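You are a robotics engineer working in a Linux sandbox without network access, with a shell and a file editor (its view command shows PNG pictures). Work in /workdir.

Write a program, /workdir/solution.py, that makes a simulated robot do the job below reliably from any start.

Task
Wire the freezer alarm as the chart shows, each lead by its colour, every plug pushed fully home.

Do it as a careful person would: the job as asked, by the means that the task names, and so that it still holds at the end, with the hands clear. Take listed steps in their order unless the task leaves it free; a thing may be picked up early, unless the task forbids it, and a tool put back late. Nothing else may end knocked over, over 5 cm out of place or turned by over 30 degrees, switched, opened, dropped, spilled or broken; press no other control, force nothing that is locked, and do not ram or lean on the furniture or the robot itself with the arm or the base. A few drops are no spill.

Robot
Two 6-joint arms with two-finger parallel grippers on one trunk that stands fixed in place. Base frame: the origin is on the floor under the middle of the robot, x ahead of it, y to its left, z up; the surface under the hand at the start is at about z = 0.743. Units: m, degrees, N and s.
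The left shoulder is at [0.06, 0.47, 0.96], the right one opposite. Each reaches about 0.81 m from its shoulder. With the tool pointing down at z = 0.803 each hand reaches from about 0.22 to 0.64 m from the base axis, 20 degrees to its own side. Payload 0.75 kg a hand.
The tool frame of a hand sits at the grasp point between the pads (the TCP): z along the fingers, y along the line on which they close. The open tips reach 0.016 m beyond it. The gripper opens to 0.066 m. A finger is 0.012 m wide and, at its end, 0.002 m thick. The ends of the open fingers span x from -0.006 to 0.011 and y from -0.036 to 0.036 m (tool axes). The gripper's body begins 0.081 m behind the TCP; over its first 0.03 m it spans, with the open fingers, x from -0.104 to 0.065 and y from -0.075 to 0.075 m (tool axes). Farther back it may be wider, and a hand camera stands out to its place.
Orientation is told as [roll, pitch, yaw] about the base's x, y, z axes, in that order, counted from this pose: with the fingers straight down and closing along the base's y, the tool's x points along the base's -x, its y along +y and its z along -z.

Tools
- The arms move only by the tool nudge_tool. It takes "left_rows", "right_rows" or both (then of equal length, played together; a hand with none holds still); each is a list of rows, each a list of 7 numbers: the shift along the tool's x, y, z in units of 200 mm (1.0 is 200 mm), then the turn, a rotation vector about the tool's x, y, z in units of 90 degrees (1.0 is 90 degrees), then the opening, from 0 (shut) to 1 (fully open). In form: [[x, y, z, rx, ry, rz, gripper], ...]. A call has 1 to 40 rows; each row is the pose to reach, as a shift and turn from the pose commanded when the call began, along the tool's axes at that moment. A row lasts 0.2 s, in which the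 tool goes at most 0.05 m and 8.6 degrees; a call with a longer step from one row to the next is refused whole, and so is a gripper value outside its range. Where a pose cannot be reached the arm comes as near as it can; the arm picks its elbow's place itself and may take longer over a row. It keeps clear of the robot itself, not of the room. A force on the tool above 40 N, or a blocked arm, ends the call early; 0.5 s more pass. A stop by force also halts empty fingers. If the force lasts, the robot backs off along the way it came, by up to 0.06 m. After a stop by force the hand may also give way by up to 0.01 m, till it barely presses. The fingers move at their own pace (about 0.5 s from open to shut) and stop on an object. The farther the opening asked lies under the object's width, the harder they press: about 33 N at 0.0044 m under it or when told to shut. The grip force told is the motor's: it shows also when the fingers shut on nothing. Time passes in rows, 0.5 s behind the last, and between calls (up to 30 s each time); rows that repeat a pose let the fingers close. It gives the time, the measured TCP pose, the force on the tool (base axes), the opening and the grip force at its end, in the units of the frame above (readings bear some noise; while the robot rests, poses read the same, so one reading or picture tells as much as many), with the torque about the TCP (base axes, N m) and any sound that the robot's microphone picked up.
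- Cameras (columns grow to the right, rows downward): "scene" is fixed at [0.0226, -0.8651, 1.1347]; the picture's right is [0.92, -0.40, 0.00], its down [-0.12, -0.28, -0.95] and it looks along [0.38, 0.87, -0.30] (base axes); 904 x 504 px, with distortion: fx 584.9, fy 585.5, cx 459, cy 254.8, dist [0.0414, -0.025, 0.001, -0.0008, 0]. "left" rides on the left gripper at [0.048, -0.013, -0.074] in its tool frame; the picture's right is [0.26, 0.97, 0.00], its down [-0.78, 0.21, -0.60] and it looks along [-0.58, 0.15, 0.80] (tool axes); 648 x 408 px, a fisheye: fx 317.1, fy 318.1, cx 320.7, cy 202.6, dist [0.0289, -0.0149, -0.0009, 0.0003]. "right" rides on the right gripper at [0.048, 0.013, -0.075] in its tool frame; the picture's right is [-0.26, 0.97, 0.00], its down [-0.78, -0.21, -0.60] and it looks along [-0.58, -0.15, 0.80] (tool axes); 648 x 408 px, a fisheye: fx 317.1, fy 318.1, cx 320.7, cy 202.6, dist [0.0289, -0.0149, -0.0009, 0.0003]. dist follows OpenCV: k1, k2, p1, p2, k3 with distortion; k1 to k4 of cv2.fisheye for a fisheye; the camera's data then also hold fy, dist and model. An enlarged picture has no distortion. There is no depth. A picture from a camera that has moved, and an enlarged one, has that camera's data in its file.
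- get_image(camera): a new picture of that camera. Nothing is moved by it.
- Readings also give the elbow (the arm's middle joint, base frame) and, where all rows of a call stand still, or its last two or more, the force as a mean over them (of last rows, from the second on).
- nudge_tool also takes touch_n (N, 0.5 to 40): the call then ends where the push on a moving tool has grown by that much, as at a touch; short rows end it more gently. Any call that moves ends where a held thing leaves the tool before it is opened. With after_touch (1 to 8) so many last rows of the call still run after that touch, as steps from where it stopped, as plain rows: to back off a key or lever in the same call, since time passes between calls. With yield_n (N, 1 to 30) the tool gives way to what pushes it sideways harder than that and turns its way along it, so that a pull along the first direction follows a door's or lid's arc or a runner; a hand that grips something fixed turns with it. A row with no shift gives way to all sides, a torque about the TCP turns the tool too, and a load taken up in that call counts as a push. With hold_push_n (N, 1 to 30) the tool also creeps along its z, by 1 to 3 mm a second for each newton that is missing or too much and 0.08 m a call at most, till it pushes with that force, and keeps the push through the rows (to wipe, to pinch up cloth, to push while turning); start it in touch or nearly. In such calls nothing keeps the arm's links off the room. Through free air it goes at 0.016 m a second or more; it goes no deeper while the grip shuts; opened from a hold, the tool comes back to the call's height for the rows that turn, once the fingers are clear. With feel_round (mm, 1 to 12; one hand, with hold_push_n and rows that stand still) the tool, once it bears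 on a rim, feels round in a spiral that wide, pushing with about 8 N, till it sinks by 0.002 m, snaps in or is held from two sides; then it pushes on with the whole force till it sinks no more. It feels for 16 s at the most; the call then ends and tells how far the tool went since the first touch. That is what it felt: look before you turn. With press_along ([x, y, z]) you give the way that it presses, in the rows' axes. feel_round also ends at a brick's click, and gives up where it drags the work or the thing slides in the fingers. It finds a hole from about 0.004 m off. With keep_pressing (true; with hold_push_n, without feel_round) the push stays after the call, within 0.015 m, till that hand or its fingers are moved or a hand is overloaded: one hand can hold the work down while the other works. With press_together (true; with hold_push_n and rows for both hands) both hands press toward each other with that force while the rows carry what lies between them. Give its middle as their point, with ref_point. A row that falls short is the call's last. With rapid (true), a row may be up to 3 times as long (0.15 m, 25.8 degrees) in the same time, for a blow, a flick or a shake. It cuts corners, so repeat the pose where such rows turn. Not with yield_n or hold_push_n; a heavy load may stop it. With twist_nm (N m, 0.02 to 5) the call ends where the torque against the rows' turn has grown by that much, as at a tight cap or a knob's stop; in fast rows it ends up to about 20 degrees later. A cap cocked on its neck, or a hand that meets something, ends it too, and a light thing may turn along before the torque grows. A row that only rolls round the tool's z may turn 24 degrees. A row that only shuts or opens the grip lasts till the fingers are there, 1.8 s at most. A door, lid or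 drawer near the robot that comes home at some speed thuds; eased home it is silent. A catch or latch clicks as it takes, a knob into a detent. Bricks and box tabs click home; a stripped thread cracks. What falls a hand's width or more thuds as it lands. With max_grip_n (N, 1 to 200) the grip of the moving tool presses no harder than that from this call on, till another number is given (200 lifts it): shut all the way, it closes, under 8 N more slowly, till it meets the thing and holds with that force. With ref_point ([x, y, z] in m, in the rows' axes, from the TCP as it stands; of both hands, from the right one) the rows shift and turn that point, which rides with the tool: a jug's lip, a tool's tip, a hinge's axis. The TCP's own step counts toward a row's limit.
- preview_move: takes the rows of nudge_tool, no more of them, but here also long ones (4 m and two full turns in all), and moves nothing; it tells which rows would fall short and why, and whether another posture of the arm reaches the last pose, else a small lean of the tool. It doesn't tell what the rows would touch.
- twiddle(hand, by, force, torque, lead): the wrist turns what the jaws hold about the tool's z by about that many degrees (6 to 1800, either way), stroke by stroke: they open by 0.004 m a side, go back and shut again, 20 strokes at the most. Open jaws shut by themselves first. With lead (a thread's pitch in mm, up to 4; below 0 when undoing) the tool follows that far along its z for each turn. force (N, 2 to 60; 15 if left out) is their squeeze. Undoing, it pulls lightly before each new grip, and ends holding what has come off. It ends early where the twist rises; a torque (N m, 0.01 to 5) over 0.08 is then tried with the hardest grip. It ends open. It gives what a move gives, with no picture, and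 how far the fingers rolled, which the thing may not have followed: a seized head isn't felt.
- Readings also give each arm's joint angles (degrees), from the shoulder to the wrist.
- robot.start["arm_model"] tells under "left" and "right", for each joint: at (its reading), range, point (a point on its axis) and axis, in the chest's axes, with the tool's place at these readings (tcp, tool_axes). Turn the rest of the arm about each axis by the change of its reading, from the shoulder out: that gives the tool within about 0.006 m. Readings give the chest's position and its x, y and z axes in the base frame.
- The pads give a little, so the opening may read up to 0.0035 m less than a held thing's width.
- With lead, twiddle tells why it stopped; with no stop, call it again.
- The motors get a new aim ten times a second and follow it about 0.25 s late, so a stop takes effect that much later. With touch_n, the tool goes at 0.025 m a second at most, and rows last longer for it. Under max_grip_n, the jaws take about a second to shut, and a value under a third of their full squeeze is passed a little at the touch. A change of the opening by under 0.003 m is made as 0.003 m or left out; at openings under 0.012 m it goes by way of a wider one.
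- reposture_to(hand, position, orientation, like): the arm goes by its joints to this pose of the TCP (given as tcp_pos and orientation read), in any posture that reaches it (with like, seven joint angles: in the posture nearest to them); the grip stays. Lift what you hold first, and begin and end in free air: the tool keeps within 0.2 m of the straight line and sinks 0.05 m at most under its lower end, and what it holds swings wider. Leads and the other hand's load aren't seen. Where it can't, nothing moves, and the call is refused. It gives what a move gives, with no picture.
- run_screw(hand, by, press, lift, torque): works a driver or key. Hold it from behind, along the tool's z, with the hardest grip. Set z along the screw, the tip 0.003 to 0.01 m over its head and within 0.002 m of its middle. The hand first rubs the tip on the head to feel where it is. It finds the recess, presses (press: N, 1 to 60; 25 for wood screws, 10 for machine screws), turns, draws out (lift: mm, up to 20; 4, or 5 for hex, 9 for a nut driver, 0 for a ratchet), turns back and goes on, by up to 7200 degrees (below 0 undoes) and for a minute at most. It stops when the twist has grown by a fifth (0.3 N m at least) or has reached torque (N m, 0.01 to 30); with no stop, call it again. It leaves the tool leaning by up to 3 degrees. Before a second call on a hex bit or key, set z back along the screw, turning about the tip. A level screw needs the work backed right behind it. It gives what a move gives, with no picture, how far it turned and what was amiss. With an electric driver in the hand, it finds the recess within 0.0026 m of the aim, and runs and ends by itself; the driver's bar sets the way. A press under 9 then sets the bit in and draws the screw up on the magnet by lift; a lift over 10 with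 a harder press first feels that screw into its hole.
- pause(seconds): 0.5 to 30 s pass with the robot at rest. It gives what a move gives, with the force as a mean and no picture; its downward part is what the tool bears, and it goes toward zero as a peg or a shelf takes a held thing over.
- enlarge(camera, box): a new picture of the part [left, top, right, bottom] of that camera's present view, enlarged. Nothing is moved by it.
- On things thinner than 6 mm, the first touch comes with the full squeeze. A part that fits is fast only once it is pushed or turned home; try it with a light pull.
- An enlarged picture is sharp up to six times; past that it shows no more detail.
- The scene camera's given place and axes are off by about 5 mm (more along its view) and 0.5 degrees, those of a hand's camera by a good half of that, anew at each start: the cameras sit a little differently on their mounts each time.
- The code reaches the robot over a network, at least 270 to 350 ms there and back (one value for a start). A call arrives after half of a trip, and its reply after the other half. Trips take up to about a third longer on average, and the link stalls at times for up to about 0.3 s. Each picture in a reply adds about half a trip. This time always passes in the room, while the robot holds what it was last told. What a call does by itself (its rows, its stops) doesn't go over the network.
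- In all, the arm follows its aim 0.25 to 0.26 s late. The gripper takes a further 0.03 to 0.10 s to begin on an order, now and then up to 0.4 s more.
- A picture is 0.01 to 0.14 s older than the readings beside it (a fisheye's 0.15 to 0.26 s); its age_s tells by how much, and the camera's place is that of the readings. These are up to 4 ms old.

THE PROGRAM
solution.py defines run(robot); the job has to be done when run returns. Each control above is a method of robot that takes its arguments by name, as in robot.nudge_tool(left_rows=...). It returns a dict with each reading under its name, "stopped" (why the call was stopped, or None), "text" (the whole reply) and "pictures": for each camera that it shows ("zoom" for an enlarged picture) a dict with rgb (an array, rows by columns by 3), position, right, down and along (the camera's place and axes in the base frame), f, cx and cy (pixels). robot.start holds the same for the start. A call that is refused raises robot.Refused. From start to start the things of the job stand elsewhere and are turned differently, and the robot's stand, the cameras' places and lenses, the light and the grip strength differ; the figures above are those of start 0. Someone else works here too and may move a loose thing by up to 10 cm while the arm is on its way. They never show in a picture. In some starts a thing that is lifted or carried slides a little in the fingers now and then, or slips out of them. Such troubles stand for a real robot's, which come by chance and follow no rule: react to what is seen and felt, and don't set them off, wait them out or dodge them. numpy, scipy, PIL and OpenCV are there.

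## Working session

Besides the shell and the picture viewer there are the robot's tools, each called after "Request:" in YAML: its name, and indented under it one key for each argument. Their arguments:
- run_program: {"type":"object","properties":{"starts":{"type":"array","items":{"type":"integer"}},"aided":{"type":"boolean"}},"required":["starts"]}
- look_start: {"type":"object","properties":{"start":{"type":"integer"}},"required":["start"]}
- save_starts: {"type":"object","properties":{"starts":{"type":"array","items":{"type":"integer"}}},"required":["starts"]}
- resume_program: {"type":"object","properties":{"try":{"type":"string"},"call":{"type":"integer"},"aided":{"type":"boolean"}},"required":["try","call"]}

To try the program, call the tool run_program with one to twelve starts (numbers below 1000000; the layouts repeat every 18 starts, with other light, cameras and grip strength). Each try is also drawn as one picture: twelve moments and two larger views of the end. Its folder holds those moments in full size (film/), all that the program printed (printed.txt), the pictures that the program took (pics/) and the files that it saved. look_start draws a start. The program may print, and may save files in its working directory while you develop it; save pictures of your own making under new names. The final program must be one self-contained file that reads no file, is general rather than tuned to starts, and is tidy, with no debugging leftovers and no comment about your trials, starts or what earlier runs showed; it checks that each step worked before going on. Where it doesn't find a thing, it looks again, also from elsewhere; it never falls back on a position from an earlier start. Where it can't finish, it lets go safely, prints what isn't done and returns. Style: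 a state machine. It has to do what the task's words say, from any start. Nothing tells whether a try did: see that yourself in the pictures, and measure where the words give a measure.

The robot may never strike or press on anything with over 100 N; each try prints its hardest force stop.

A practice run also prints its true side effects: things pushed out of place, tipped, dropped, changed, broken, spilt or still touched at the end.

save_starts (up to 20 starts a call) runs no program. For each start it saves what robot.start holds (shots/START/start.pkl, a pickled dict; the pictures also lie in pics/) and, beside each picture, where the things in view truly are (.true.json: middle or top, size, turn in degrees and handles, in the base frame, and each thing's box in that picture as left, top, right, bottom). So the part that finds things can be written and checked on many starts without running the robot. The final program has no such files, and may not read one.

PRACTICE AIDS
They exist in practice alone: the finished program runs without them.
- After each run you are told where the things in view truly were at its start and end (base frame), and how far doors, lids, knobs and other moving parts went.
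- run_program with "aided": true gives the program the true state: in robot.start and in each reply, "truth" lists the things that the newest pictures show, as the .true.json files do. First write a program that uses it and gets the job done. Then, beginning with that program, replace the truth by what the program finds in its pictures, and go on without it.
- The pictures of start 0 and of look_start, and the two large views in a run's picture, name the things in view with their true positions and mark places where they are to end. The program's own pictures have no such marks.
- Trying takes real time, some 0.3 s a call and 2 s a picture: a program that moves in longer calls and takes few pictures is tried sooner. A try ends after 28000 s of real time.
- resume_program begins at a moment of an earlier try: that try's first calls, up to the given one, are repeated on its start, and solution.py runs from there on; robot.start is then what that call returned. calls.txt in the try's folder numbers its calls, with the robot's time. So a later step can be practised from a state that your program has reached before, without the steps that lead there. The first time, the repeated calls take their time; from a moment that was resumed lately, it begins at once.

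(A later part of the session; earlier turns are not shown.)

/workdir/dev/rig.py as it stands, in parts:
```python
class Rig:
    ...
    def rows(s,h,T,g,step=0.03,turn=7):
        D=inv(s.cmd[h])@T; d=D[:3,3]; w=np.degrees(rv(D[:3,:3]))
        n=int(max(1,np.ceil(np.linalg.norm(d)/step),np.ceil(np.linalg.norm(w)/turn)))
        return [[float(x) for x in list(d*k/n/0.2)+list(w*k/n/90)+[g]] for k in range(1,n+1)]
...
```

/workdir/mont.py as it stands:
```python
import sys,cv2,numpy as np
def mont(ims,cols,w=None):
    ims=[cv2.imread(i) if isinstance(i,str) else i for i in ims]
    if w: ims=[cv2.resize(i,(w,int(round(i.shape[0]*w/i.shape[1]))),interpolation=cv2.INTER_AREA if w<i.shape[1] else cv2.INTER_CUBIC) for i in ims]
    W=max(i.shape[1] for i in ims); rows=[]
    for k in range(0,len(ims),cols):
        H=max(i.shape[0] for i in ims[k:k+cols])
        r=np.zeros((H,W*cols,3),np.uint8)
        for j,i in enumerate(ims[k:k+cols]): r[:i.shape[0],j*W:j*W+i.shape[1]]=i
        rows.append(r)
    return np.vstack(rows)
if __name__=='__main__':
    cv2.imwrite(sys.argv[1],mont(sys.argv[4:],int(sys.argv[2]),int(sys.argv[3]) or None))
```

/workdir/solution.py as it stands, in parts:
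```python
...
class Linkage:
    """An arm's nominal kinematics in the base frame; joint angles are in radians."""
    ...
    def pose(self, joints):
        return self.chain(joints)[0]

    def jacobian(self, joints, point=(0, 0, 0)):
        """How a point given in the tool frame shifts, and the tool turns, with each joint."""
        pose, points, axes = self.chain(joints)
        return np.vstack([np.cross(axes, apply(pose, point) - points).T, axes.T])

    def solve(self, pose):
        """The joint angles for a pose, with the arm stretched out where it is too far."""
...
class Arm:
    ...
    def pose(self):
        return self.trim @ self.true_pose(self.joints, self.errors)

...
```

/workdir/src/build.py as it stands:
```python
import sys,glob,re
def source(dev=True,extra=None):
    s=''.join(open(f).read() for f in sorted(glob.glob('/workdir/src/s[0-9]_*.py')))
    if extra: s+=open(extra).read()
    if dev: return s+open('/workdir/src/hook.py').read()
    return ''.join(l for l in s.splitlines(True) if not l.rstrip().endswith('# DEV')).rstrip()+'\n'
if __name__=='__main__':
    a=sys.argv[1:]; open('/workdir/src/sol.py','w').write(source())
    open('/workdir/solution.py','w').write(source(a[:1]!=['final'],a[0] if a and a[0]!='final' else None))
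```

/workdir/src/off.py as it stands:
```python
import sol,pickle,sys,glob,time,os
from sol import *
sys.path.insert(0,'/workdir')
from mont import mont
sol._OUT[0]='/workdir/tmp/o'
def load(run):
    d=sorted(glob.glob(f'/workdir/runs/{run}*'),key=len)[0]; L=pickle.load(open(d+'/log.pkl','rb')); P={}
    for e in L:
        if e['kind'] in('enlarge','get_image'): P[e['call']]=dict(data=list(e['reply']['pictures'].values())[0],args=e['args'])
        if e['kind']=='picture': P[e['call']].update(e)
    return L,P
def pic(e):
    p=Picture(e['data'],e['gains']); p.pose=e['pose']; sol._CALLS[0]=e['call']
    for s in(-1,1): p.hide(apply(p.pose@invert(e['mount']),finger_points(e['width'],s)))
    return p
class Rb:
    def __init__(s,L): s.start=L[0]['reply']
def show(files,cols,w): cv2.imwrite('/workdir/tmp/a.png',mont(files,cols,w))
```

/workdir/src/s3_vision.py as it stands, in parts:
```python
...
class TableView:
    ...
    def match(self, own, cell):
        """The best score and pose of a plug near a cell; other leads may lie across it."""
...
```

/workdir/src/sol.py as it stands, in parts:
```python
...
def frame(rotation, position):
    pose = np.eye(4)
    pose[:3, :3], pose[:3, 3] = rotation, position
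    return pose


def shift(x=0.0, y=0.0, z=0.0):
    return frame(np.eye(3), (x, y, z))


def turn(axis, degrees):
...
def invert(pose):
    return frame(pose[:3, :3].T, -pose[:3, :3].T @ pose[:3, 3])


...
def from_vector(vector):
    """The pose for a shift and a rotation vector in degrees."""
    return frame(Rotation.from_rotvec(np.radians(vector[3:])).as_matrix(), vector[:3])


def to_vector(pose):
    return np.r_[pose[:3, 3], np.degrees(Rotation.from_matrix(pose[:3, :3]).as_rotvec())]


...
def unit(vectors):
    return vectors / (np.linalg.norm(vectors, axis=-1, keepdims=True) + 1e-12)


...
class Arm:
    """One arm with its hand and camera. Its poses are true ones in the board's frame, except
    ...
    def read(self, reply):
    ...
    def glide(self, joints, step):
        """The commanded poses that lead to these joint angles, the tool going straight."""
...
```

View /workdir/tmp/a.png

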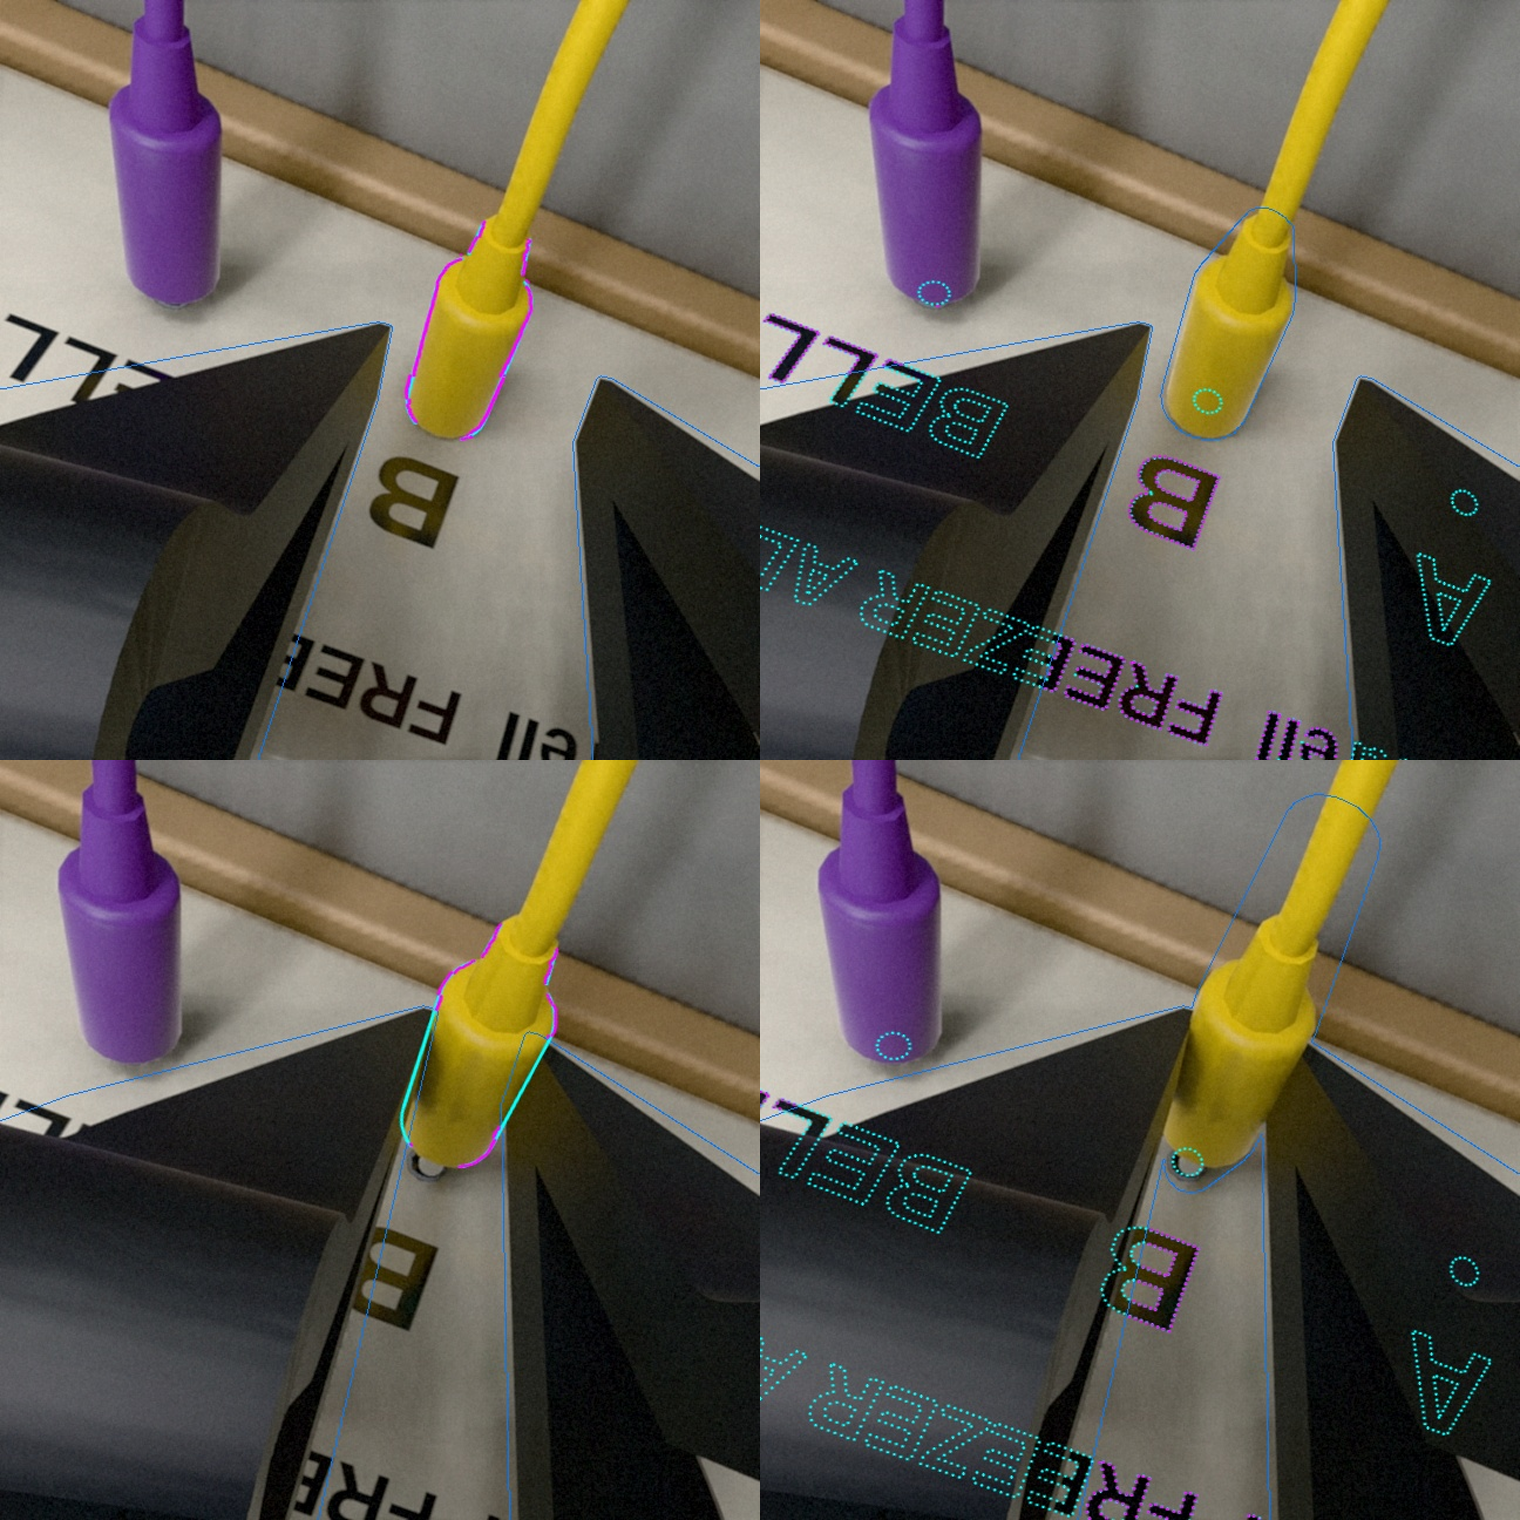

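```bash
cd /workdir/src && cat > t6.py <<'E'
from off import *
for run in ('016_start0','016_start17'):
    L,P=load(run)
    rb=Rb(L); arms={n:Arm(rb,n) for n in('left','right')}
    states={}
    import re
    st=None
    lines=open(f'/workdir/runs/{run}/printed.txt').read().split('\n')
    marks=[(int(m[1]),m[2]) for m in (re.match(r'#(\d+) STATE (\w+)',l) for l in lines) if m]
    def state(c): 
        return [s for n,s in marks if n<c][-1]
    prev=None; out=[]
    for e in L:
        if e['kind']!='nudge_tool': continue
        n='left' if 'left_rows' in e['args'] else 'right'; a=arms[n]; rows=e['args'][n+'_rows']; r=np.array(rows[-1])
        oldc=a.command; oldr=a.reading
        a.command=a.command@from_vector(np.r_[r[:3]*200,r[3:6]*90]); a.read(e['reply'])
        d=to_vector(a.command@invert(a.reading)); dp=a.command[:3,3]-a.reading[:3,3]
        s=state(e['call'])
        line=f"{e['call']} {n} {s} rows {len(rows)} step {np.linalg.norm(a.command[:3,3]-oldc[:3,3]):.1f} moved {np.linalg.norm(a.reading[:3,3]-oldr[:3,3]):.1f} lag {dp} |{np.linalg.norm(dp):.1f}| rot {np.linalg.norm(d[3:]):.1f} jl {np.degrees(a.lag)} F {a.force:.0f} {str(e['reply']['stopped'])[30:60]}"
        if e['reply']['stopped']:
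            if s=='push' and e['call']<1200: print(prev[1]); print(line)
            a.command=a.reading
        elif prev and prev[0]=='push' and s=='release' and e['call']<1000: print('   ok',prev[1])
        prev=(s,line)
E
python3 t6.py
```

```text
   ok 92 right push rows 1 step 2.6 moved 0.2 lag [ 22.52 -12.11  15.93] |30.1| rot 3.3 jl [-2.22 -0.47 -2.29 -2.71 -0.09  0.41] F 28 
178 right push rows 1 step 6.6 moved 0.1 lag [ 55.2  -53.91  15.21] |78.6| rot 6.7 jl [-7.2  -0.48 -1.17 -2.61 -1.27  0.35] F 28 
179 right push rows 1 step 6.6 moved 0.8 lag [ 59.3  -59.59  16.78] |85.7| rot 7.1 jl [-7.83 -0.61 -1.16 -2.85 -1.28  0.23] F 5  the arm was blocked; the comm
260 right push rows 1 step 6.7 moved 0.5 lag [ 54.99 -53.41  12.63] |77.7| rot 6.3 jl [-7.11  0.22 -2.13 -2.39 -0.17 -0.32] F 27 
261 right push rows 1 step 6.8 moved 0.7 lag [ 59.09 -59.05  14.2 ] |84.7| rot 7.0 jl [-7.73  0.09 -2.1  -2.65 -0.21 -0.06] F 5  the arm was blocked; the comm
310 right push rows 2 step 8.5 moved 0.3 lag [ 57.68 -56.53  12.86] |81.8| rot 6.8 jl [-6.92 -0.62 -0.67 -1.96 -0.27  0.64] F 23 
311 right push rows 2 step 8.5 moved 0.7 lag [ 63.22 -63.44  14.13] |90.7| rot 7.5 jl [-7.71 -0.81 -0.45 -2.09 -0.56  0.56] F 5  the arm was blocked; the comm
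   ok 472 left push rows 1 step 6.8 moved 0.1 lag [48.48 50.69 14.15] |71.6| rot 6.7 jl [ 6.05 -1.94  2.09  1.87 -3.32 -1.12] F 24 
   ok 528 left push rows 1 step 3.6 moved 0.1 lag [32.27 34.74 21.57] |52.1| rot 6.0 jl [ 4.61 -1.74  0.08  2.58 -2.95 -1.48] F 35 
693 right push rows 1 step 7.6 moved 0.1 lag [ 53.83 -57.87  13.15] |80.1| rot 6.8 jl [-6.88 -0.87 -0.12 -2.53 -0.41  0.5 ] F 33 
694 right push rows 1 step 7.6 moved 0.8 lag [ 59.06 -64.28  14.69] |88.5| rot 7.3 jl [-7.62 -1.03 -0.01 -2.76 -0.57  0.33] F 4  the arm was blocked; the comm
   ok 787 left push rows 1 step 6.8 moved 1.3 lag [51.91 60.69 14.51] |81.2| rot 7.6 jl [ 6.92 -2.24  2.49  2.54 -3.7  -1.3 ] F 36 
   ok 871 right push rows 1 step 4.8 moved 0.1 lag [ 39.87 -44.06  18.47] |62.2| rot 5.9 jl [-6.12 -0.95 -1.45 -2.3  -0.05  0.56] F 30 
   ok 94 right push rows 1 step 2.9 moved 0.1 lag [ 29.5  -13.64  18.98] |37.6| rot 4.2 jl [-3.08 -0.59 -2.18 -2.88 -1.13  0.82] F 27 
   ok 191 left push rows 2 step 8.4 moved 0.2 lag [65.49 55.1  11.76] |86.4| rot 6.9 jl [ 7.35 -0.38 -0.75  2.52 -0.8  -0.05] F 24 
   ok 245 left push rows 1 step 3.7 moved 0.0 lag [33.13 25.05 13.15] |43.6| rot 4.2 jl [ 4.63 -0.23 -1.91  2.4  -0.13 -0.31] F 29 
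295 left push rows 1 step 7.2 moved 0.5 lag [56.6  48.27 12.89] |75.5| rot 6.5 jl [ 6.73 -0.43 -0.87  2.69 -0.32 -0.5 ] F 23 
296 left push rows 1 step 7.6 moved 1.9 lag [60.59 52.34 14.16] |81.3| rot 7.1 jl [ 7.25 -0.45 -1.04  2.8  -0.26 -0.57] F 4 the arm was blocked; the comma
   ok 413 left push rows 1 step 2.3 moved 0.2 lag [19.85  7.42 10.14] |23.5| rot 2.5 jl [ 1.88  0.11 -2.2   1.98  0.43 -0.19] F 27 
   ok 437 left push rows 1 step 2.4 moved 0.5 lag [29.04 14.15 16.76] |36.4| rot 4.1 jl [ 3.35 -0.38 -2.77  3.05  0.01 -0.71] F 34 
   ok 462 left push rows 1 step 2.4 moved 0.0 lag [30.91 15.2  18.78] |39.2| rot 4.5 jl [ 3.48 -0.47 -3.01  3.15  0.32 -0.77] F 34 
   ok 488 left push rows 1 step 2.3 moved 0.6 lag [32.03 15.91 19.27] |40.6| rot 4.4 jl [ 3.65 -0.53 -3.05  3.25 -0.   -0.48] F 33 
   ok 513 left push rows 1 step 2.3 moved 0.1 lag [31.94 14.7  18.95] |39.9| rot 4.5 jl [ 3.53 -0.46 -3.04  3.54 -0.01 -0.89] F 35 
   ok 539 left push rows 1 step 2.3 moved 0.7 lag [32.23 16.19 19.  ] |40.8| rot 4.4 jl [ 3.75 -0.48 -3.    3.62 -0.11 -0.63] F 36 
   ok 565 left push rows 1 step 2.3 moved 0.2 lag [32.97 16.43 20.13] |42.0| rot 4.8 jl [ 3.81 -0.58 -3.12  3.4  -0.   -0.86] F 34 
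   ok 590 left push rows 1 step 2.7 moved 0.1 lag [31.86 15.37 18.3 ] |39.8| rot 4.3 jl [ 3.66 -0.38 -3.08  3.29 -0.02 -0.49] F 36 
   ok 615 left push rows 1 step 2.4 moved 0.0 lag [32.39 15.12 19.03] |40.5| rot 4.7 jl [ 3.62 -0.45 -3.04  3.71 -0.03 -1.19] F 36 
   ok 640 left push rows 1 step 2.4 moved 0.1 lag [31.57 15.52 18.46] |39.7| rot 4.5 jl [ 3.7  -0.47 -2.99  3.27 -0.12 -0.86] F 36 
```

```bash
cd /workdir/src && cat > t7.py <<'E'
from off import *
import re
def pushes(run,hi=1200):
    L,P=load(run)
    rb=Rb(L); arms={n:Arm(rb,n) for n in('left','right')}
    lines=open(f'/workdir/runs/{run}/printed.txt').read().split('\n')
    notes={int(m[1]):m[2] for m in (re.match(r'#(\d+)   push (.*)',l) for l in lines) if m}
    board={}
    for e in L:
        if e['call']>hi: break
        if e['kind']=='picture': board[e['arm']]=e['board']
        if e['kind']!='nudge_tool': continue
        n='left' if 'left_rows' in e['args'] else 'right'; a=arms[n]; rows=e['args'][n+'_rows']; r=np.array(rows[-1])
        a.command=a.command@from_vector(np.r_[r[:3]*200,r[3:6]*90]); a.read(e['reply'])
        if e['call'] in notes: yield e,a,board[n],notes[e['call']]
        if e['reply']['stopped']: a.command=a.reading
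if __name__=='__main__':
  for e,a,B,t in pushes(sys.argv[1],int(sys.argv[3])):
    if e['call']<int(sys.argv[2]): continue
    F=B[:3,:3].T@np.array(e['reply'][a.name+'_contact_force']); M=B[:3,:3].T@np.array(e['reply'][a.name+'_torque'])
    print(e['call'],t,'F',F,'M',M,'jl',np.degrees(a.lag))
E
python3 t7.py 016_start0 160 312; sed -n '308,313p' ../runs/016_start0/calls.txt | cut -c1-200
```

```text
166 2.00 [3.79 0.43 0.56] F 10.01 w 11.50  F [-7.11 -7.01 -0.8 ] M [ 0.13 -0.06  0.11] jl [-0.74 -0.14 -0.24 -0.09 -0.46  0.13]
167 4.00 [3.8  0.33 0.66] F 10.97 w 11.50  F [-8.66 -6.69  0.8 ] M [-0.07  0.07  0.01] jl [-1.38 -0.08 -0.51 -0.27 -0.44  0.01]
168 6.00 [3.92 0.35 0.54] F 14.41 w 11.50  F [-11.91  -8.09   0.5 ] M [0.13 0.07 0.01] jl [-1.89 -0.18 -0.43 -0.84 -0.6   0.34]
169 8.00 [4.02 0.31 0.44] F 16.57 w 11.50  F [-14.43  -8.1    0.8 ] M [0.13 0.07 0.11] jl [-2.48 -0.26 -0.47 -1.04 -0.68  0.22]
170 10.00 [4.62 0.23 0.04] F 17.59 w 11.50  F [-15.02  -9.07   1.2 ] M [ 0.16  0.19 -0.03] jl [-3.04 -0.45 -0.36 -1.27 -0.84  0.25]
171 12.00 [4.72 0.24 0.04] F 16.36 w 11.50  F [-15.47  -5.3   -0.3 ] M [-0.24  0.24 -0.07] jl [-3.66 -0.44 -0.55 -1.46 -0.85  0.16]
172 14.00 [4.83 0.15 0.04] F 14.93 w 11.50  F [-14.86  -1.2   -0.7 ] M [-0.17  0.39 -0.09] jl [-4.24 -0.48 -0.66 -1.69 -0.87  0.16]
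173 16.00 [4.83 0.15 0.04] F 20.12 w 11.50  F [-18.92  -6.83  -0.7 ] M [ 0.01  0.24 -0.01] jl [-4.83 -0.51 -0.78 -1.91 -0.89  0.14]
174 18.00 [ 5.18 -0.01  0.1 ] F 17.80 w 11.50  F [-17.42  -3.42  -1.3 ] M [-0.01  0.51 -0.15] jl [-5.41 -0.59 -0.84 -1.99 -0.94  0.12]
175 20.00 [ 8.55 -0.53  1.83] F 19.53 w 11.50  F [-19.12  -3.52  -1.9 ] M [-0.03  0.4  -0.06] jl [-5.74 -0.58 -0.78 -2.03 -0.82  0.38]
176 20.00 [ 9.25 -0.2   2.18] F 28.25 w 11.50  F [-26.11 -10.62   1.8 ] M [0.06 0.15 0.11] jl [-6.01 -0.44 -0.94 -2.03 -1.17  0.3 ]
177 22.00 [ 9.35 -0.19  2.28] F 26.20 w 11.50  F [-25.27  -6.79   1.4 ] M [-0.21  0.27 -0.06] jl [-6.66 -0.44 -1.09 -2.22 -1.26  0.29]
178 24.00 [ 9.41 -0.18  2.21] F 28.38 w 11.50  F [-27.25  -7.84   1.1 ] M [ 0.03  0.41 -0.08] jl [-7.2  -0.48 -1.17 -2.61 -1.27  0.35]
248 2.00 [3.57 0.51 0.36] F 10.30 w 11.50  F [-7.97 -6.51 -0.4 ] M [0.02 0.04 0.02] jl [-0.7   0.37 -0.6  -0.26 -0.08 -0.13]
249 4.00 [3.58 0.46 0.45] F 10.47 w 11.50  F [-8.65 -5.89  0.2 ] M [0.03 0.   0.09] jl [-1.34  0.46 -0.94 -0.44  0.   -0.17]
250 6.00 [3.69 0.38 0.45] F 12.63 w 11.50  F [-10.42  -7.11   0.6 ] M [0.25 0.16 0.01] jl [-1.9   0.42 -1.03 -0.66 -0.01 -0.16]
251 8.00 [3.81 0.19 0.45] F 13.17 w 11.50  F [-11.92  -5.58  -0.7 ] M [-0.06  0.11  0.03] jl [-2.49  0.34 -1.06 -0.88 -0.18  0.02]
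252 10.00 [3.88 0.09 0.3 ] F 11.20 w 11.50  F [-10.67  -3.41   0.1 ] M [ 0.13  0.18 -0.06] jl [-3.04  0.31 -1.17 -1.24 -0.13 -0.32]
253 12.00 [ 4.23 -0.06  0.36] F 13.00 w 11.50  F [-12.73  -2.15  -1.5 ] M [-0.23  0.2  -0.04] jl [-3.63  0.25 -1.25 -1.3  -0.17 -0.35]
254 14.00 [ 4.23 -0.06  0.36] F 16.59 w 11.50  F [-15.98  -4.46   0.  ] M [-0.11  0.45 -0.17] jl [-4.24  0.24 -1.41 -1.51 -0.18 -0.41]
255 16.00 [ 4.34 -0.15  0.36] F 18.87 w 11.50  F [-18.    -5.21  -2.2 ] M [0.01 0.16 0.01] jl [-4.81  0.19 -1.5  -1.73 -0.2  -0.4 ]
256 18.00 [ 4.8 -0.3  0.4] F 19.15 w 11.50  F [-18.3   -5.24  -2.1 ] M [ 0.    0.47 -0.13] jl [-5.36  0.18 -1.68 -1.83 -0.1  -0.22]
257 20.00 [ 7.72 -0.81  1.56] F 21.84 w 11.50  F [-20.4   -7.01  -3.4 ] M [0.11 0.16 0.17] jl [-5.71  0.15 -1.62 -1.98 -0.03  0.35]
258 20.00 [ 8.24 -0.8   1.24] F 25.69 w 11.50  F [-23.98  -9.06  -1.6 ] M [0.11 0.11 0.14] jl [-5.89  0.29 -1.88 -2.13 -0.18  0.25]
259 22.00 [ 8.48 -0.93  1.31] F 27.20 w 11.50  F [-25.57  -9.25  -0.5 ] M [0.1  0.24 0.06] jl [-6.53  0.27 -2.07 -2.15 -0.19 -0.07]
260 24.00 [ 8.86 -0.74  1.41] F 27.19 w 11.50  F [-26.06  -7.7   -1.  ] M [ 0.13  0.44 -0.08] jl [-7.11  0.22 -2.13 -2.39 -0.17 -0.32]
299 2.00 [4.26 0.33 0.02] F 9.53 w 11.50  F [-6.86 -6.58 -0.7 ] M [0.21 0.11 0.03] jl [-0.61 -0.35  0.06 -0.03  0.22  0.19]
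300 4.00 [4.51 0.31 0.06] F 14.24 w 11.50  F [-10.18  -9.9    1.  ] M [ 0.07 -0.03  0.1 ] jl [-1.3  -0.33 -0.06 -0.5   0.11  0.78]
301 6.00 [4.84 0.27 0.18] F 9.62 w 11.50  F [-8.79 -3.89  0.  ] M [-0.17  0.13  0.01] jl [-2.02 -0.36 -0.17 -0.51  0.14  0.45]
302 8.00 [5.78 0.15 0.11] F 14.69 w 11.50  F [-12.45  -7.76  -0.7 ] M [0.06 0.24 0.05] jl [-2.72 -0.48 -0.15 -0.48  0.1   0.04]
303 10.00 [5.98 0.1  0.13] F 12.01 w 11.50  F [-11.29  -4.09  -0.3 ] M [-0.17  0.16  0.02] jl [-3.46 -0.41 -0.46 -0.61  0.18  0.24]
304 12.00 [ 8.05 -0.23  0.68] F 16.00 w 11.50  F [-14.66  -6.22  -1.6 ] M [0.08 0.12 0.18] jl [-4.04 -0.57 -0.22 -0.75 -0.01  0.32]
305 12.00 [ 9.67 -0.01  0.47] F 17.10 w 11.50  F [-15.06  -7.88  -1.9 ] M [0.09 0.04 0.15] jl [-4.05 -0.61 -0.11 -1.01 -0.17  0.57]
306 12.00 [10.06 -0.08  0.53] F 21.04 w 11.50  F [-18.15 -10.57   1.2 ] M [ 0.09 -0.01  0.1 ] jl [-4.17 -0.5  -0.28 -0.87 -0.23  0.13]
307 14.00 [10.49 -0.19  0.47] F 17.85 w 11.50  F [-16.95  -5.59  -0.3 ] M [-0.06  0.4  -0.02] jl [-4.8  -0.52 -0.36 -1.45 -0.21  0.16]
308 16.00 [10.88 -0.03  0.5 ] F 22.24 w 11.50  F [-19.83 -10.07   0.3 ] M [0.17 0.2  0.03] jl [-5.54 -0.63 -0.28 -1.56 -0.46  0.3 ]
309 18.00 [11.09 -0.1   0.49] F 22.87 w 11.50  F [-20.67  -9.77   0.7 ] M [-0.11  0.35 -0.02] jl [-6.26 -0.65 -0.42 -1.7  -0.46  0.26]
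310 20.00 [11.29 -0.1   0.52] F 22.64 w 11.50  F [-21.35  -7.54  -0.5 ] M [0.01 0.31 0.08] jl [-6.92 -0.62 -0.67 -1.96 -0.27  0.64]
308 445.6 s nudge_tool
309 446.8 s nudge_tool
310 448.2 s nudge_tool
311 449.6 s nudge_tool
312 450.9 s nudge_tool
313 452.4 s nudge_tool
```

```bash
cd /workdir/src && cat > mk_t.py <<'E'
from t7 import *
import build
run,call,body=sys.argv[1],int(sys.argv[2]),open(sys.argv[3]).read()
for e,a,B,t in pushes(run,call):
    if e['call']==call: C=a.command.copy(); name=a.name; BB=B
src=''.join(open(f).read() for f in sorted(glob.glob('/workdir/src/s[1-4]_*.py')))
open('/workdir/solution.py','w').write(src+f'\nC0=np.array({C.tolist()})\nB0=np.array({BB.tolist()})\nNAME={name!r}\n'+'''
class T(Arm):
    def __init__(s,robot):
        s.robot,s.name=robot,NAME; s.side=1 if NAME=='left' else -1; s.linkage=Linkage(s.side); s.read(robot.start); s.command=C0; s.opening=0; s.p0=s.reading.copy(); s.resting_lag=s.RESTING_LAG.copy()
    def give(s,force):
        return s.linkage.jacobian(s.joints,(0,0,20))[:3].T@B0[:3,0]*force/s.STIFFNESS
    def send(s,poses,**k):
        rows=[np.r_[v[:3]/200,v[3:]/90,0].tolist() for v in (to_vector(invert(s.command)@p) for p in poses)]
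        r=s.robot.nudge_tool(**{NAME+'_rows':rows},**k); s.read(r); s.command=poses[-1]
        print('pos',B0[:3,:3].T@(s.reading[:3,3]-s.p0[:3,3]),'F',B0[:3,:3].T@r[NAME+'_contact_force'],'jl',np.degrees(s.lag),'t',r['time_s'],[l for l in r['text'].split('\\n') if not l.startswith(('left_','right_','chest','time_s'))],r['stopped'])
        if r['stopped']: s.command=s.reading
        return r
'''+body+open('/workdir/src/hook.py').read())
E
cat > e1.py <<'E'
def run(robot):
    a=T(robot)
    base=a.linkage.solve(a.command)
    P=lambda f:a.linkage.pose(base+a.give(f))
    for f in (3,6,9,12):
        r=a.send([P(f/2),P(f),P(f),P(f/2),P(0),P(-2)])
        if r['stopped']: break
        a.send([P(0)])
E
python3 mk_t.py 016_start0 310 e1.py
```

```text
(no output)
```

Request:
resume_program:
  try: "016_start0"
  call: 310
  aided: true

```text
start 0: the program ran to its end; ended at 450 s after 1 calls; force stops 1, the hardest at 40 N; side effects: fa purple lead a is still touched; picture: runs/017_start0/film.png
truly, at the start (base frame, m): green lead middle [0.351, -0.156, 0.746]; green plug middle [0.368, 0.098, 0.749], turned -4.0 degrees; green plug middle [0.334, -0.409, 0.749], turned 176.0 degrees; yellow lead middle [0.437, 0.157, 0.746]; yellow plug middle [0.468, 0.369, 0.749], turned -8.0 degrees; yellow plug middle [0.406, -0.055, 0.749], turned 172.0 degrees; purple lead middle [0.46, -0.188, 0.746]; purple plug middle [0.478, 0.065, 0.749], turned -4.0 degrees; purple plug middle [0.444, -0.441, 0.749], turned 176.0 degrees; orange lead middle [0.351, 0.079, 0.746]; orange plug middle [0.426, 0.373, 0.749], turned -14.0 degrees; orange plug middle [0.276, -0.216, 0.749], turned 166.0 degrees; red lead middle [0.463, -0.021, 0.746];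 red plug middle [0.522, 0.224, 0.749], turned -14.0 degrees; red plug middle [0.403, -0.266, 0.749], turned 166.0 degrees
truly, at the end (base frame, m): green lead middle [0.349, -0.156, 0.746]; green plug middle [0.368, 0.098, 0.749], turned -4.0 degrees; green plug middle [0.334, -0.409, 0.749], turned 176.0 degrees; yellow lead middle [0.436, 0.156, 0.746]; yellow plug middle [0.468, 0.368, 0.749], turned -8.0 degrees; yellow plug middle [0.407, -0.056, 0.749], turned 175.0 degrees; purple lead middle [0.401, -0.175, 0.76]; purple plug middle [0.523, -0.018, 0.789], turned 84.0 degrees; purple plug middle [0.418, -0.414, 0.749], turned 10.0 degrees; orange lead middle [0.351, 0.079, 0.746]; orange plug middle [0.426, 0.373, 0.749], turned -14.0 degrees; orange plug middle [0.276, -0.216, 0.749], turned 166.0 degrees; red lead middle [0.394, -0.227, 0.762]; red plug middle [0.512, -0.107, 0.788], turned -95.0 degrees; red plug middle [0.482, -0.395, 0.788], turned -97.0 degrees; wiring chart middle [0.819, -0.045, 0.924], turned -98.0 degrees
pos [0.14 0.52 0.  ] F [0.09 1.72 2.4 ] jl [-6.27 -0.75 -0.17 -1.89 -0.63  0.6 ] t 449.5 ["right joints allow a turn about the tool's z of: [100.0, -250.0]", 'stops so far: 4, the hardest at 40 N', 'stopped in row 3 (right hand): the arm was blocked; the commanded pose is now the measured one'] stopped in row 3 (right hand): the arm was blocked; the commanded pose is now the measured one
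real 2 cpu 1
```

```bash
cd /workdir/src && cat > e1.py <<'E'
def run(robot):
    a=T(robot)
    base=a.linkage.solve(a.command)
    P=lambda f:a.linkage.pose(base+a.give(f))
    d=unit(a.command[:3,:3].T@(P(1)[:3,3]-P(0)[:3,3]))
    print(d, B0[:3,:3].T@a.command[:3,:3]@d)
    r=a.send([P(0)]*15,hold_push_n=28,press_along=d.tolist())
    print(r['text'])
    r=robot.pause(seconds=0.5); print(r['text'])
E
python3 mk_t.py 016_start0 310 e1.py
```

```text
(no output)
```

Request:
resume_program:
  try: "016_start0"
  call: 310
  aided: true

```text
start 0: the program ran to its end; ended at 451 s after 2 calls; force stops 0; side effects: fa purple lead a is still touched; picture: runs/018_start0/film.png
truly, at the start (base frame, m): green lead middle [0.351, -0.156, 0.746]; green plug middle [0.368, 0.098, 0.749], turned -4.0 degrees; green plug middle [0.334, -0.409, 0.749], turned 176.0 degrees; yellow lead middle [0.437, 0.157, 0.746]; yellow plug middle [0.468, 0.369, 0.749], turned -8.0 degrees; yellow plug middle [0.406, -0.055, 0.749], turned 172.0 degrees; purple lead middle [0.46, -0.188, 0.746]; purple plug middle [0.478, 0.065, 0.749], turned -4.0 degrees; purple plug middle [0.444, -0.441, 0.749], turned 176.0 degrees; orange lead middle [0.351, 0.079, 0.746]; orange plug middle [0.426, 0.373, 0.749], turned -14.0 degrees; orange plug middle [0.276, -0.216, 0.749], turned 166.0 degrees; red lead middle [0.463, -0.021, 0.746]; red plug middle [0.522, 0.224, 0.749], turned -14.0 degrees; red plug middle [0.403, -0.266, 0.749], turned 166.0 degrees
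truly, at the end (base frame, m): green lead middle [0.349, -0.156, 0.746]; green plug middle [0.368, 0.098, 0.749], turned -4.0 degrees; green plug middle [0.334, -0.409, 0.749], turned 176.0 degrees; yellow lead middle [0.436, 0.156, 0.746]; yellow plug middle [0.468, 0.368, 0.749], turned -8.0 degrees; yellow plug middle [0.407, -0.056, 0.749], turned 175.0 degrees; purple lead middle [0.4, -0.175, 0.76]; purple plug middle [0.523, -0.018, 0.789], turned 84.0 degrees; purple plug middle [0.418, -0.414, 0.749], turned 10.0 degrees; orange lead middle [0.351, 0.079, 0.746]; orange plug middle [0.426, 0.373, 0.749], turned -14.0 degrees; orange plug middle [0.276, -0.216, 0.749], turned 166.0 degrees; red lead middle [0.394, -0.227, 0.762]; red plug middle [0.512, -0.107, 0.788], turned -95.0 degrees; red plug middle [0.482, -0.395, 0.788], turned -97.0 degrees; wiring chart middle [0.819, -0.045, 0.924], turned -98.0 degrees
[-0.9  -0.43  0.08] [ 0.74 -0.65  0.14]
pos [0.24 0.53 0.  ] F [1.01 2.44 1.8 ] jl [-6.89 -0.76 -0.32 -2.47 -0.49  1.34] t 449.6 ["right joints allow a turn about the tool's z of: [100.0, -250.0]", 'stops so far: 4, the hardest at 40 N', 'stopped in row 3 (right hand): the arm was blocked; the commanded pose is now the measured one'] stopped in row 3 (right hand): the arm was blocked; the commanded pose is now the measured one
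time_s: 449.6
left_tcp_pos: [0.2679, 0.413, 1.0397]
left_orientation: [-4.4, -14.6, -2.7]
left_contact_force: [-1.6, 0.2, -0.5]
left_mean force: [3.57, -1.77, 1.85]
left_torque: [0.05, -0.03, 0.0]
left_gripper_width: 0.066
left_grasp_force: 0.0
left_joint angles: [14.0, -37.8, 0.0, 128.0, 1.5, 74.7, 10.5]
left_elbow: [-0.0721, 0.503, 1.2341]
right_tcp_pos: [0.5172, -0.0209, 0.8022]
right_orientation: [24.6, -22.9, -20.0]
right_contact_force: [1.3, 2.3, 1.8]
right_mean force: [-24.18, -5.63, -0.66]
right_torque: [-0.01, -0.02, -0.07]
right_gripper_width: 0.0115
right_grasp_force: 33.0
right_joint angles: [47.5, 50.3, 0.0, 66.7, -18.0, 32.5, 74.9]
right_elbow: [0.2421, -0.272, 1.1061]
right joints allow a turn about the tool's z of: [100.0, -250.0]
chest position: [-0.0001, 0.0, 0.9599]
chest axes: [[1.0, 0.0, 0.0002], [0.0, 1.0, 0.0001], [-0.0002, -0.0001, 1.0]]
stops so far: 4, the hardest at 40 N
stopped in row 3 (right hand): the arm was blocked; the commanded pose is now the measured one
time_s: 450.9
left_tcp_pos: [0.2679, 0.4131, 1.0397]
left_orientation: [-4.4, -14.6, -2.7]
left_contact_force: [-0.7, -0.5, 0.5]
left_mean force: [-0.99, 0.06, -0.23]
left_torque: [0.04, 0.03, 0.02]
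left_gripper_width: 0.066
left_grasp_force: 0.0
left_joint angles: [14.0, -37.8, 0.0, 128.0, 1.5, 74.7, 10.5]
left_elbow: [-0.0733, 0.5029, 1.2339]
right_tcp_pos: [0.5172, -0.021, 0.8022]
right_orientation: [24.6, -22.9, -20.0]
right_contact_force: [0.1, 1.0, 1.5]
right_mean force: [0.12, 0.29, 1.79]
right_torque: [0.05, -0.04, -0.09]
right_gripper_width: 0.0115
right_grasp_force: 32.9
right_joint angles: [47.5, 50.3, 0.0, 66.7, -18.0, 32.5, 75.0]
right_elbow: [0.2421, -0.272, 1.1061]
chest position: [-0.0001, 0.0001, 0.9599]
chest axes: [[1.0, 0.0, 0.0001], [0.0, 1.0, 0.0001], [-0.0001, -0.0001, 1.0]]
stops so far: 4, the hardest at 40 N
real 4 cpu 0
```

```bash
cd /workdir/src && cat > e1.py <<'E'
def run(robot):
    a=T(robot)
    lag=a.lag
    P=lambda f:a.linkage.pose(a.joints+lag+a.give(f))
    for f in (2,4,6,8,10,11.5):
        print('pulse',f)
        r=a.send([P(f),P(0),P(-1)])
        a.send(a.glide(a.joints+lag,12))
E
python3 mk_t.py 016_start0 310 e1.py
```

```text
(no output)
```

Request:
resume_program:
  try: "016_start0"
  call: 310
  aided: true

```text
start 0: the program ran to its end; ended at 470 s after 12 calls; force stops 0; side effects: fa purple lead a is still touched; picture: runs/019_start0/film.png
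truly, at the start (base frame, m): green lead middle [0.351, -0.156, 0.746]; green plug middle [0.368, 0.098, 0.749], turned -4.0 degrees; green plug middle [0.334, -0.409, 0.749], turned 176.0 degrees; yellow lead middle [0.437, 0.157, 0.746]; yellow plug middle [0.468, 0.369, 0.749], turned -8.0 degrees; yellow plug middle [0.406, -0.055, 0.749], turned 172.0 degrees; purple lead middle [0.46, -0.188, 0.746]; purple plug middle [0.478, 0.065, 0.749], turned -4.0 degrees; purple plug middle [0.444, -0.441, 0.749], turned 176.0 degrees; orange lead middle [0.351, 0.079, 0.746]; orange plug middle [0.426, 0.373, 0.749], turned -14.0 degrees; orange plug middle [0.276, -0.216, 0.749], turned 166.0 degrees; red lead middle [0.463, -0.021, 0.746]; red plug middle [0.522, 0.224, 0.749], turned -14.0 degrees; red plug middle [0.403, -0.266, 0.749], turned 166.0 degrees
truly, at the end (base frame, m): green lead middle [0.349, -0.156, 0.746]; green plug middle [0.368, 0.098, 0.749], turned -4.0 degrees; green plug middle [0.334, -0.409, 0.749], turned 176.0 degrees; yellow lead middle [0.436, 0.156, 0.746]; yellow plug middle [0.468, 0.368, 0.749], turned -8.0 degrees; yellow plug middle [0.407, -0.056, 0.749], turned 175.0 degrees; purple lead middle [0.401, -0.175, 0.76]; purple plug middle [0.524, -0.018, 0.789], turned 84.0 degrees; purple plug middle [0.418, -0.414, 0.749], turned 10.0 degrees; orange lead middle [0.351, 0.079, 0.746]; orange plug middle [0.426, 0.373, 0.749], turned -14.0 degrees; orange plug middle [0.276, -0.216, 0.749], turned 166.0 degrees; red lead middle [0.394, -0.227, 0.762]; red plug middle [0.512, -0.107, 0.788], turned -95.0 degrees; red plug middle [0.482, -0.395, 0.788], turned -97.0 degrees; wiring chart middle [0.819, -0.045, 0.924], turned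 -98.0 degrees
hardest at 40 N'] None
pulse 6
pos [ 0.44  0.56 -0.4 ] F [0.87 1.11 1.7 ] jl [-6.65 -0.77 -0.36 -1.85 -0.37  0.57] t 456.7 ["right joints allow a turn about the tool's z of: [100.0, -250.0]", 'stops so far: 6, the hardest at 40 N', 'stopped in row 3 (right hand): the arm was blocked; the commanded pose is now the measured one'] stopped in row 3 (right hand): the arm was blocked; the commanded pose is now the measured one
pos [ 0.61 -0.03 -0.2 ] F [-16.11  -0.05  -1.2 ] jl [-6.89 -0.45 -1.04 -1.77  0.13  0.71] t 459.0 ["right joints allow a turn about the tool's z of: [100.0, -250.0]", 'stops so far: 6, the hardest at 40 N'] None
pulse 8
pos [ 0.35  0.45 -0.3 ] F [0.15 1.23 1.2 ] jl [-6.67 -0.66 -0.55 -1.62 -0.28  0.38] t 460.3 ["right joints allow a turn about the tool's z of: [100.0, -250.0]", 'stops so far: 7, the hardest at 40 N', 'stopped in row 3 (right hand): the arm was blocked; the commanded pose is now the measured one'] stopped in row 3 (right hand): the arm was blocked; the commanded pose is now the measured one
pos [ 0.73 -0.21 -0.3 ] F [-16.8   -0.23   0.2 ] jl [-6.89 -0.56 -0.82 -1.83 -0.15  0.87] t 462.5 ["right joints allow a turn about the tool's z of: [100.0, -250.0]", 'stops so far: 7, the hardest at 40 N'] None
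pulse 10
pos [ 0.26  0.33 -0.4 ] F [0.57 1.98 2.7 ] jl [-6.65 -0.64 -0.55 -1.91 -0.28  0.69] t 463.9 ["right joints allow a turn about the tool's z of: [100.0, -250.0]", 'stops so far: 8, the hardest at 40 N', 'stopped in row 3 (right hand): the arm was blocked; the commanded pose is now the measured one'] stopped in row 3 (right hand): the arm was blocked; the commanded pose is now the measured one
pos [ 0.94 -0.29 -0.5 ] F [-13.35   5.43  -3.1 ] jl [-6.86 -0.66 -0.59 -2.03 -0.37  0.55] t 466.1 ["right joints allow a turn about the tool's z of: [100.0, -250.0]", 'stops so far: 8, the hardest at 40 N'] None
pulse 11.5
pos [ 0.68  0.18 -0.6 ] F [-0.23  1.08  1.7 ] jl [-6.67 -0.66 -0.55 -1.62 -0.28  0.38] t 467.4 ["right joints allow a turn about the tool's z of: [100.0, -250.0]", 'stops so far: 9, the hardest at 40 N', 'stopped in row 3 (right hand): the arm was blocked; the commanded pose is now the measured one'] stopped in row 3 (right hand): the arm was blocked; the commanded pose is now the measured one
pos [ 0.94 -0.29 -0.2 ] F [-14.02   5.95  -3.  ] jl [-6.87 -0.5  -0.86 -2.05 -0.08  0.54] t 469.6 ["right joints allow a turn about the tool's z of: [100.0, -250.0]", 'stops so far: 9, the hardest at 40 N'] None
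real 25 cpu 0
```

```bash
cd /workdir/src && sed -i "s/not l.startswith(('left_','right_','chest','time_s'))\],r\['stopped'\])/not l.startswith(('left','right','chest','time_s','stop'))],str(r['stopped'])[30:55])/" mk_t.py && sed -i "s/def give(s,force):/def give(s,force,d=None):/; s/@B0\[:3,0\]\*force/@(B0[:3,0] if d is None else d)*force/" mk_t.py && cat > e1.py <<'E'
def run(robot):
    a=T(robot)
    lag=a.lag
    rad=unit((a.reading[:3,3]-a.linkage.shoulder)*(1,1,0))
    for f in (3,6,9,12,15,18,21):
        print('radial',f,end=' ')
        a.send(a.glide(a.joints+lag+a.give(f,rad),12))
E
python3 mk_t.py 016_start0 310 e1.py
```

```text
(no output)
```

Request:
resume_program:
  try: "016_start0"
  call: 310
  aided: true

```text
start 0: the program ran to its end; ended at 456 s after 7 calls; force stops 1, the hardest at 40 N; side effects: fa purple lead a is still touched; picture: runs/020_start0/film.png
truly, at the start (base frame, m): green lead middle [0.351, -0.156, 0.746]; green plug middle [0.368, 0.098, 0.749], turned -4.0 degrees; green plug middle [0.334, -0.409, 0.749], turned 176.0 degrees; yellow lead middle [0.437, 0.157, 0.746]; yellow plug middle [0.468, 0.369, 0.749], turned -8.0 degrees; yellow plug middle [0.406, -0.055, 0.749], turned 172.0 degrees; purple lead middle [0.46, -0.188, 0.746]; purple plug middle [0.478, 0.065, 0.749], turned -4.0 degrees; purple plug middle [0.444, -0.441, 0.749], turned 176.0 degrees; orange lead middle [0.351, 0.079, 0.746]; orange plug middle [0.426, 0.373, 0.749], turned -14.0 degrees; orange plug middle [0.276, -0.216, 0.749], turned 166.0 degrees; red lead middle [0.463, -0.021, 0.746]; red plug middle [0.522, 0.224, 0.749], turned -14.0 degrees; red plug middle [0.403, -0.266, 0.749], turned 166.0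 degrees
truly, at the end (base frame, m): green lead middle [0.349, -0.156, 0.746]; green plug middle [0.368, 0.098, 0.749], turned -4.0 degrees; green plug middle [0.334, -0.409, 0.749], turned 176.0 degrees; yellow lead middle [0.436, 0.156, 0.746]; yellow plug middle [0.468, 0.368, 0.749], turned -8.0 degrees; yellow plug middle [0.407, -0.056, 0.749], turned 175.0 degrees; purple lead middle [0.401, -0.175, 0.76]; purple plug middle [0.523, -0.017, 0.789], turned 83.0 degrees; purple plug middle [0.418, -0.414, 0.749], turned 10.0 degrees; orange lead middle [0.351, 0.079, 0.746]; orange plug middle [0.426, 0.373, 0.749], turned -14.0 degrees; orange plug middle [0.276, -0.216, 0.749], turned 166.0 degrees; red lead middle [0.394, -0.227, 0.762]; red plug middle [0.512, -0.107, 0.788], turned -95.0 degrees; red plug middle [0.482, -0.395, 0.788], turned -97.0 degrees; wiring chart middle [0.819, -0.045, 0.924], turned -98.0 degrees
radial 3 pos [ 0.58  0.17 -0.  ] F [-19.83  -5.13  -1.3 ] jl [-6.96 -1.01 -0.22 -2.03 -1.14  0.46] t 449.2 [] 
radial 6 pos [ 0.5   0.06 -0.  ] F [-28.27 -13.52  -2.3 ] jl [-6.96 -0.95 -0.81 -2.12 -0.95  0.53] t 450.2 [] 
radial 9 pos [0.87 0.31 0.1 ] F [-26.07 -10.12  -2.8 ] jl [-6.97 -1.23 -0.63 -2.15 -1.42  0.94] t 451.3 [] 
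radial 12 pos [0.87 0.31 0.1 ] F [-29.27 -16.06  -3.  ] jl [-6.93 -1.12 -1.42 -2.11 -0.84  0.44] t 452.3 [] 
radial 15 pos [0.96 0.42 0.2 ] F [-29.91 -16.64  -3.7 ] jl [-6.92 -1.35 -1.3  -2.39 -1.38  0.91] t 453.4 [] 
radial 18 pos [1.04 0.53 0.2 ] F [-31.81 -20.09  -4.7 ] jl [-6.87 -1.47 -1.47 -2.72 -1.5   1.22] t 454.4 [] 
radial 21 pos [ 1.33  1.47 -0.2 ] F [3.49 4.45 4.  ] jl [-6.95 -1.88 -1.16 -2.6  -2.02  0.86] t 455.5 []  the force on the tool pa
real 9 cpu 0
```

```bash
cd /workdir/src && cat > t8.py <<'E'
from off import *
L,P=load('016_start0')
e=P[298]; print(e['args'])
T=e['pose']@invert(e['mount'])
print((invert(T)).tolist())
print(to_vector(T))
E
python3 t8.py; awk -F'[# ]' '$2>=286 && $2<=299' ../runs/016_start0/printed.txt | grep -v reply| cut -c1-170
```

```text
{'camera': 'right', 'box': [259, 51, 465, 314]}
[[-0.8954423256282621, 0.15596045474249198, -0.4169644805375787, -23.252679943706653], [0.0033072190121074935, 0.9389298030254262, 0.3440928469076872, 0.08901448226568871], [0.4451652544571043, 0.3067363062096601, -0.8412732818038344, 24.475769044162206], [0.0, 0.0, 0.0, 1.0]]
[-31.72  -3.96  10.86   6.57 151.52  26.83]
#287 labels 0 support 0.93 moved [ 0.21  0.    0.26 -0.03 -0.06  0.02]
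#287 calibration right [539.08 -23.51 788.76] -6.94 [ 0.69  0.11 -0.08 -0.22 -0.04 -0.05] [-0.    0.03 -0.08 -1.18  1.53 -2.75] worst 0.74
#289 plug purple support 0.99 filled 1.00 moved [ 0.4   0.01 -0.23 -0.   -0.38  0.48]
#289 held: tips at [-13.95   0.11  -2.73] tilt 27.07 width 11.50
#289 labels 0 support 0.96 moved [ 0.01 -0.13 -0.15 -0.01 -0.07  0.02]
#289 TIP [-20.79   2.48   7.1 ] was [-21.18   2.17   7.  ] angles [-0.93  0.14]
#289 STATE align
#290   step -15 [-14.79   0.34   0.64]
#291   step -12 [-12.43   0.58   0.17]
#292   step -9 [-9.29  0.56 -0.14]
#293 plug purple support 0.95 filled 1.00 moved [ 0.11  0.03 -0.02 -0.   -0.26  0.49]
#293 held: tips at [-14.08   0.09  -2.65] tilt 26.81 width 11.50
#293 labels 0 support 0.97 moved [ 0.08 -0.09 -0.14 -0.04 -0.07 -0.02]
#293 TIP [-9.25  0.52  0.14] was [-9.26  0.42 -0.07] angles [0.12 0.46]
#294   step -6.50 [-6.29 -0.39 -0.29]
#295   step -4 [-4.49  0.33  0.3 ]
#296   step -1.50 [-1.83  0.44  0.06]
#298 plug purple support 0.95 filled 1.00 moved [-0.06  0.05  0.06 -0.   -0.06  0.46]
#298 held: tips at [-14.02   0.06  -2.7 ] tilt 26.75 width 11.50
#298 labels 0 support 0.96 moved [-0.05 -0.05  0.11  0.04 -0.07 -0.06]
#298 TIP [ 3.47  0.18 -0.3 ] was [ 3.5   0.15 -0.26] angles [0.28 0.42]
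#298 STATE push
#299   push 2.00 [4.26 0.33 0.02] F 9.53 w 11.50 
```

```bash
cd /workdir/src && cat > e1.py <<'E'
def run(robot):
    a=T(robot)
    lag=a.lag
    ax=unit(np.array([-.895,0,.445])); H=frame(np.column_stack([ax,(0,1,0),np.cross(ax,(0,1,0))]),(-13.7,0.1,20.1))
    R0=a.reading.copy()
    for f in (4,0,-4,0,8,0,-8,0):
        print('roll',f,end=' ')
        adv=(invert(R0@H)@a.reading@H)[0,3]
        a.send(a.glide(a.linkage.solve(R0@H@shift(adv)@turn('x',f)@invert(H))+lag*.93,12))
        print('     plug',to_vector(invert(R0@H)@a.reading@H))
E
python3 mk_t.py 016_start0 310 e1.py
```

```text
(no output)
```

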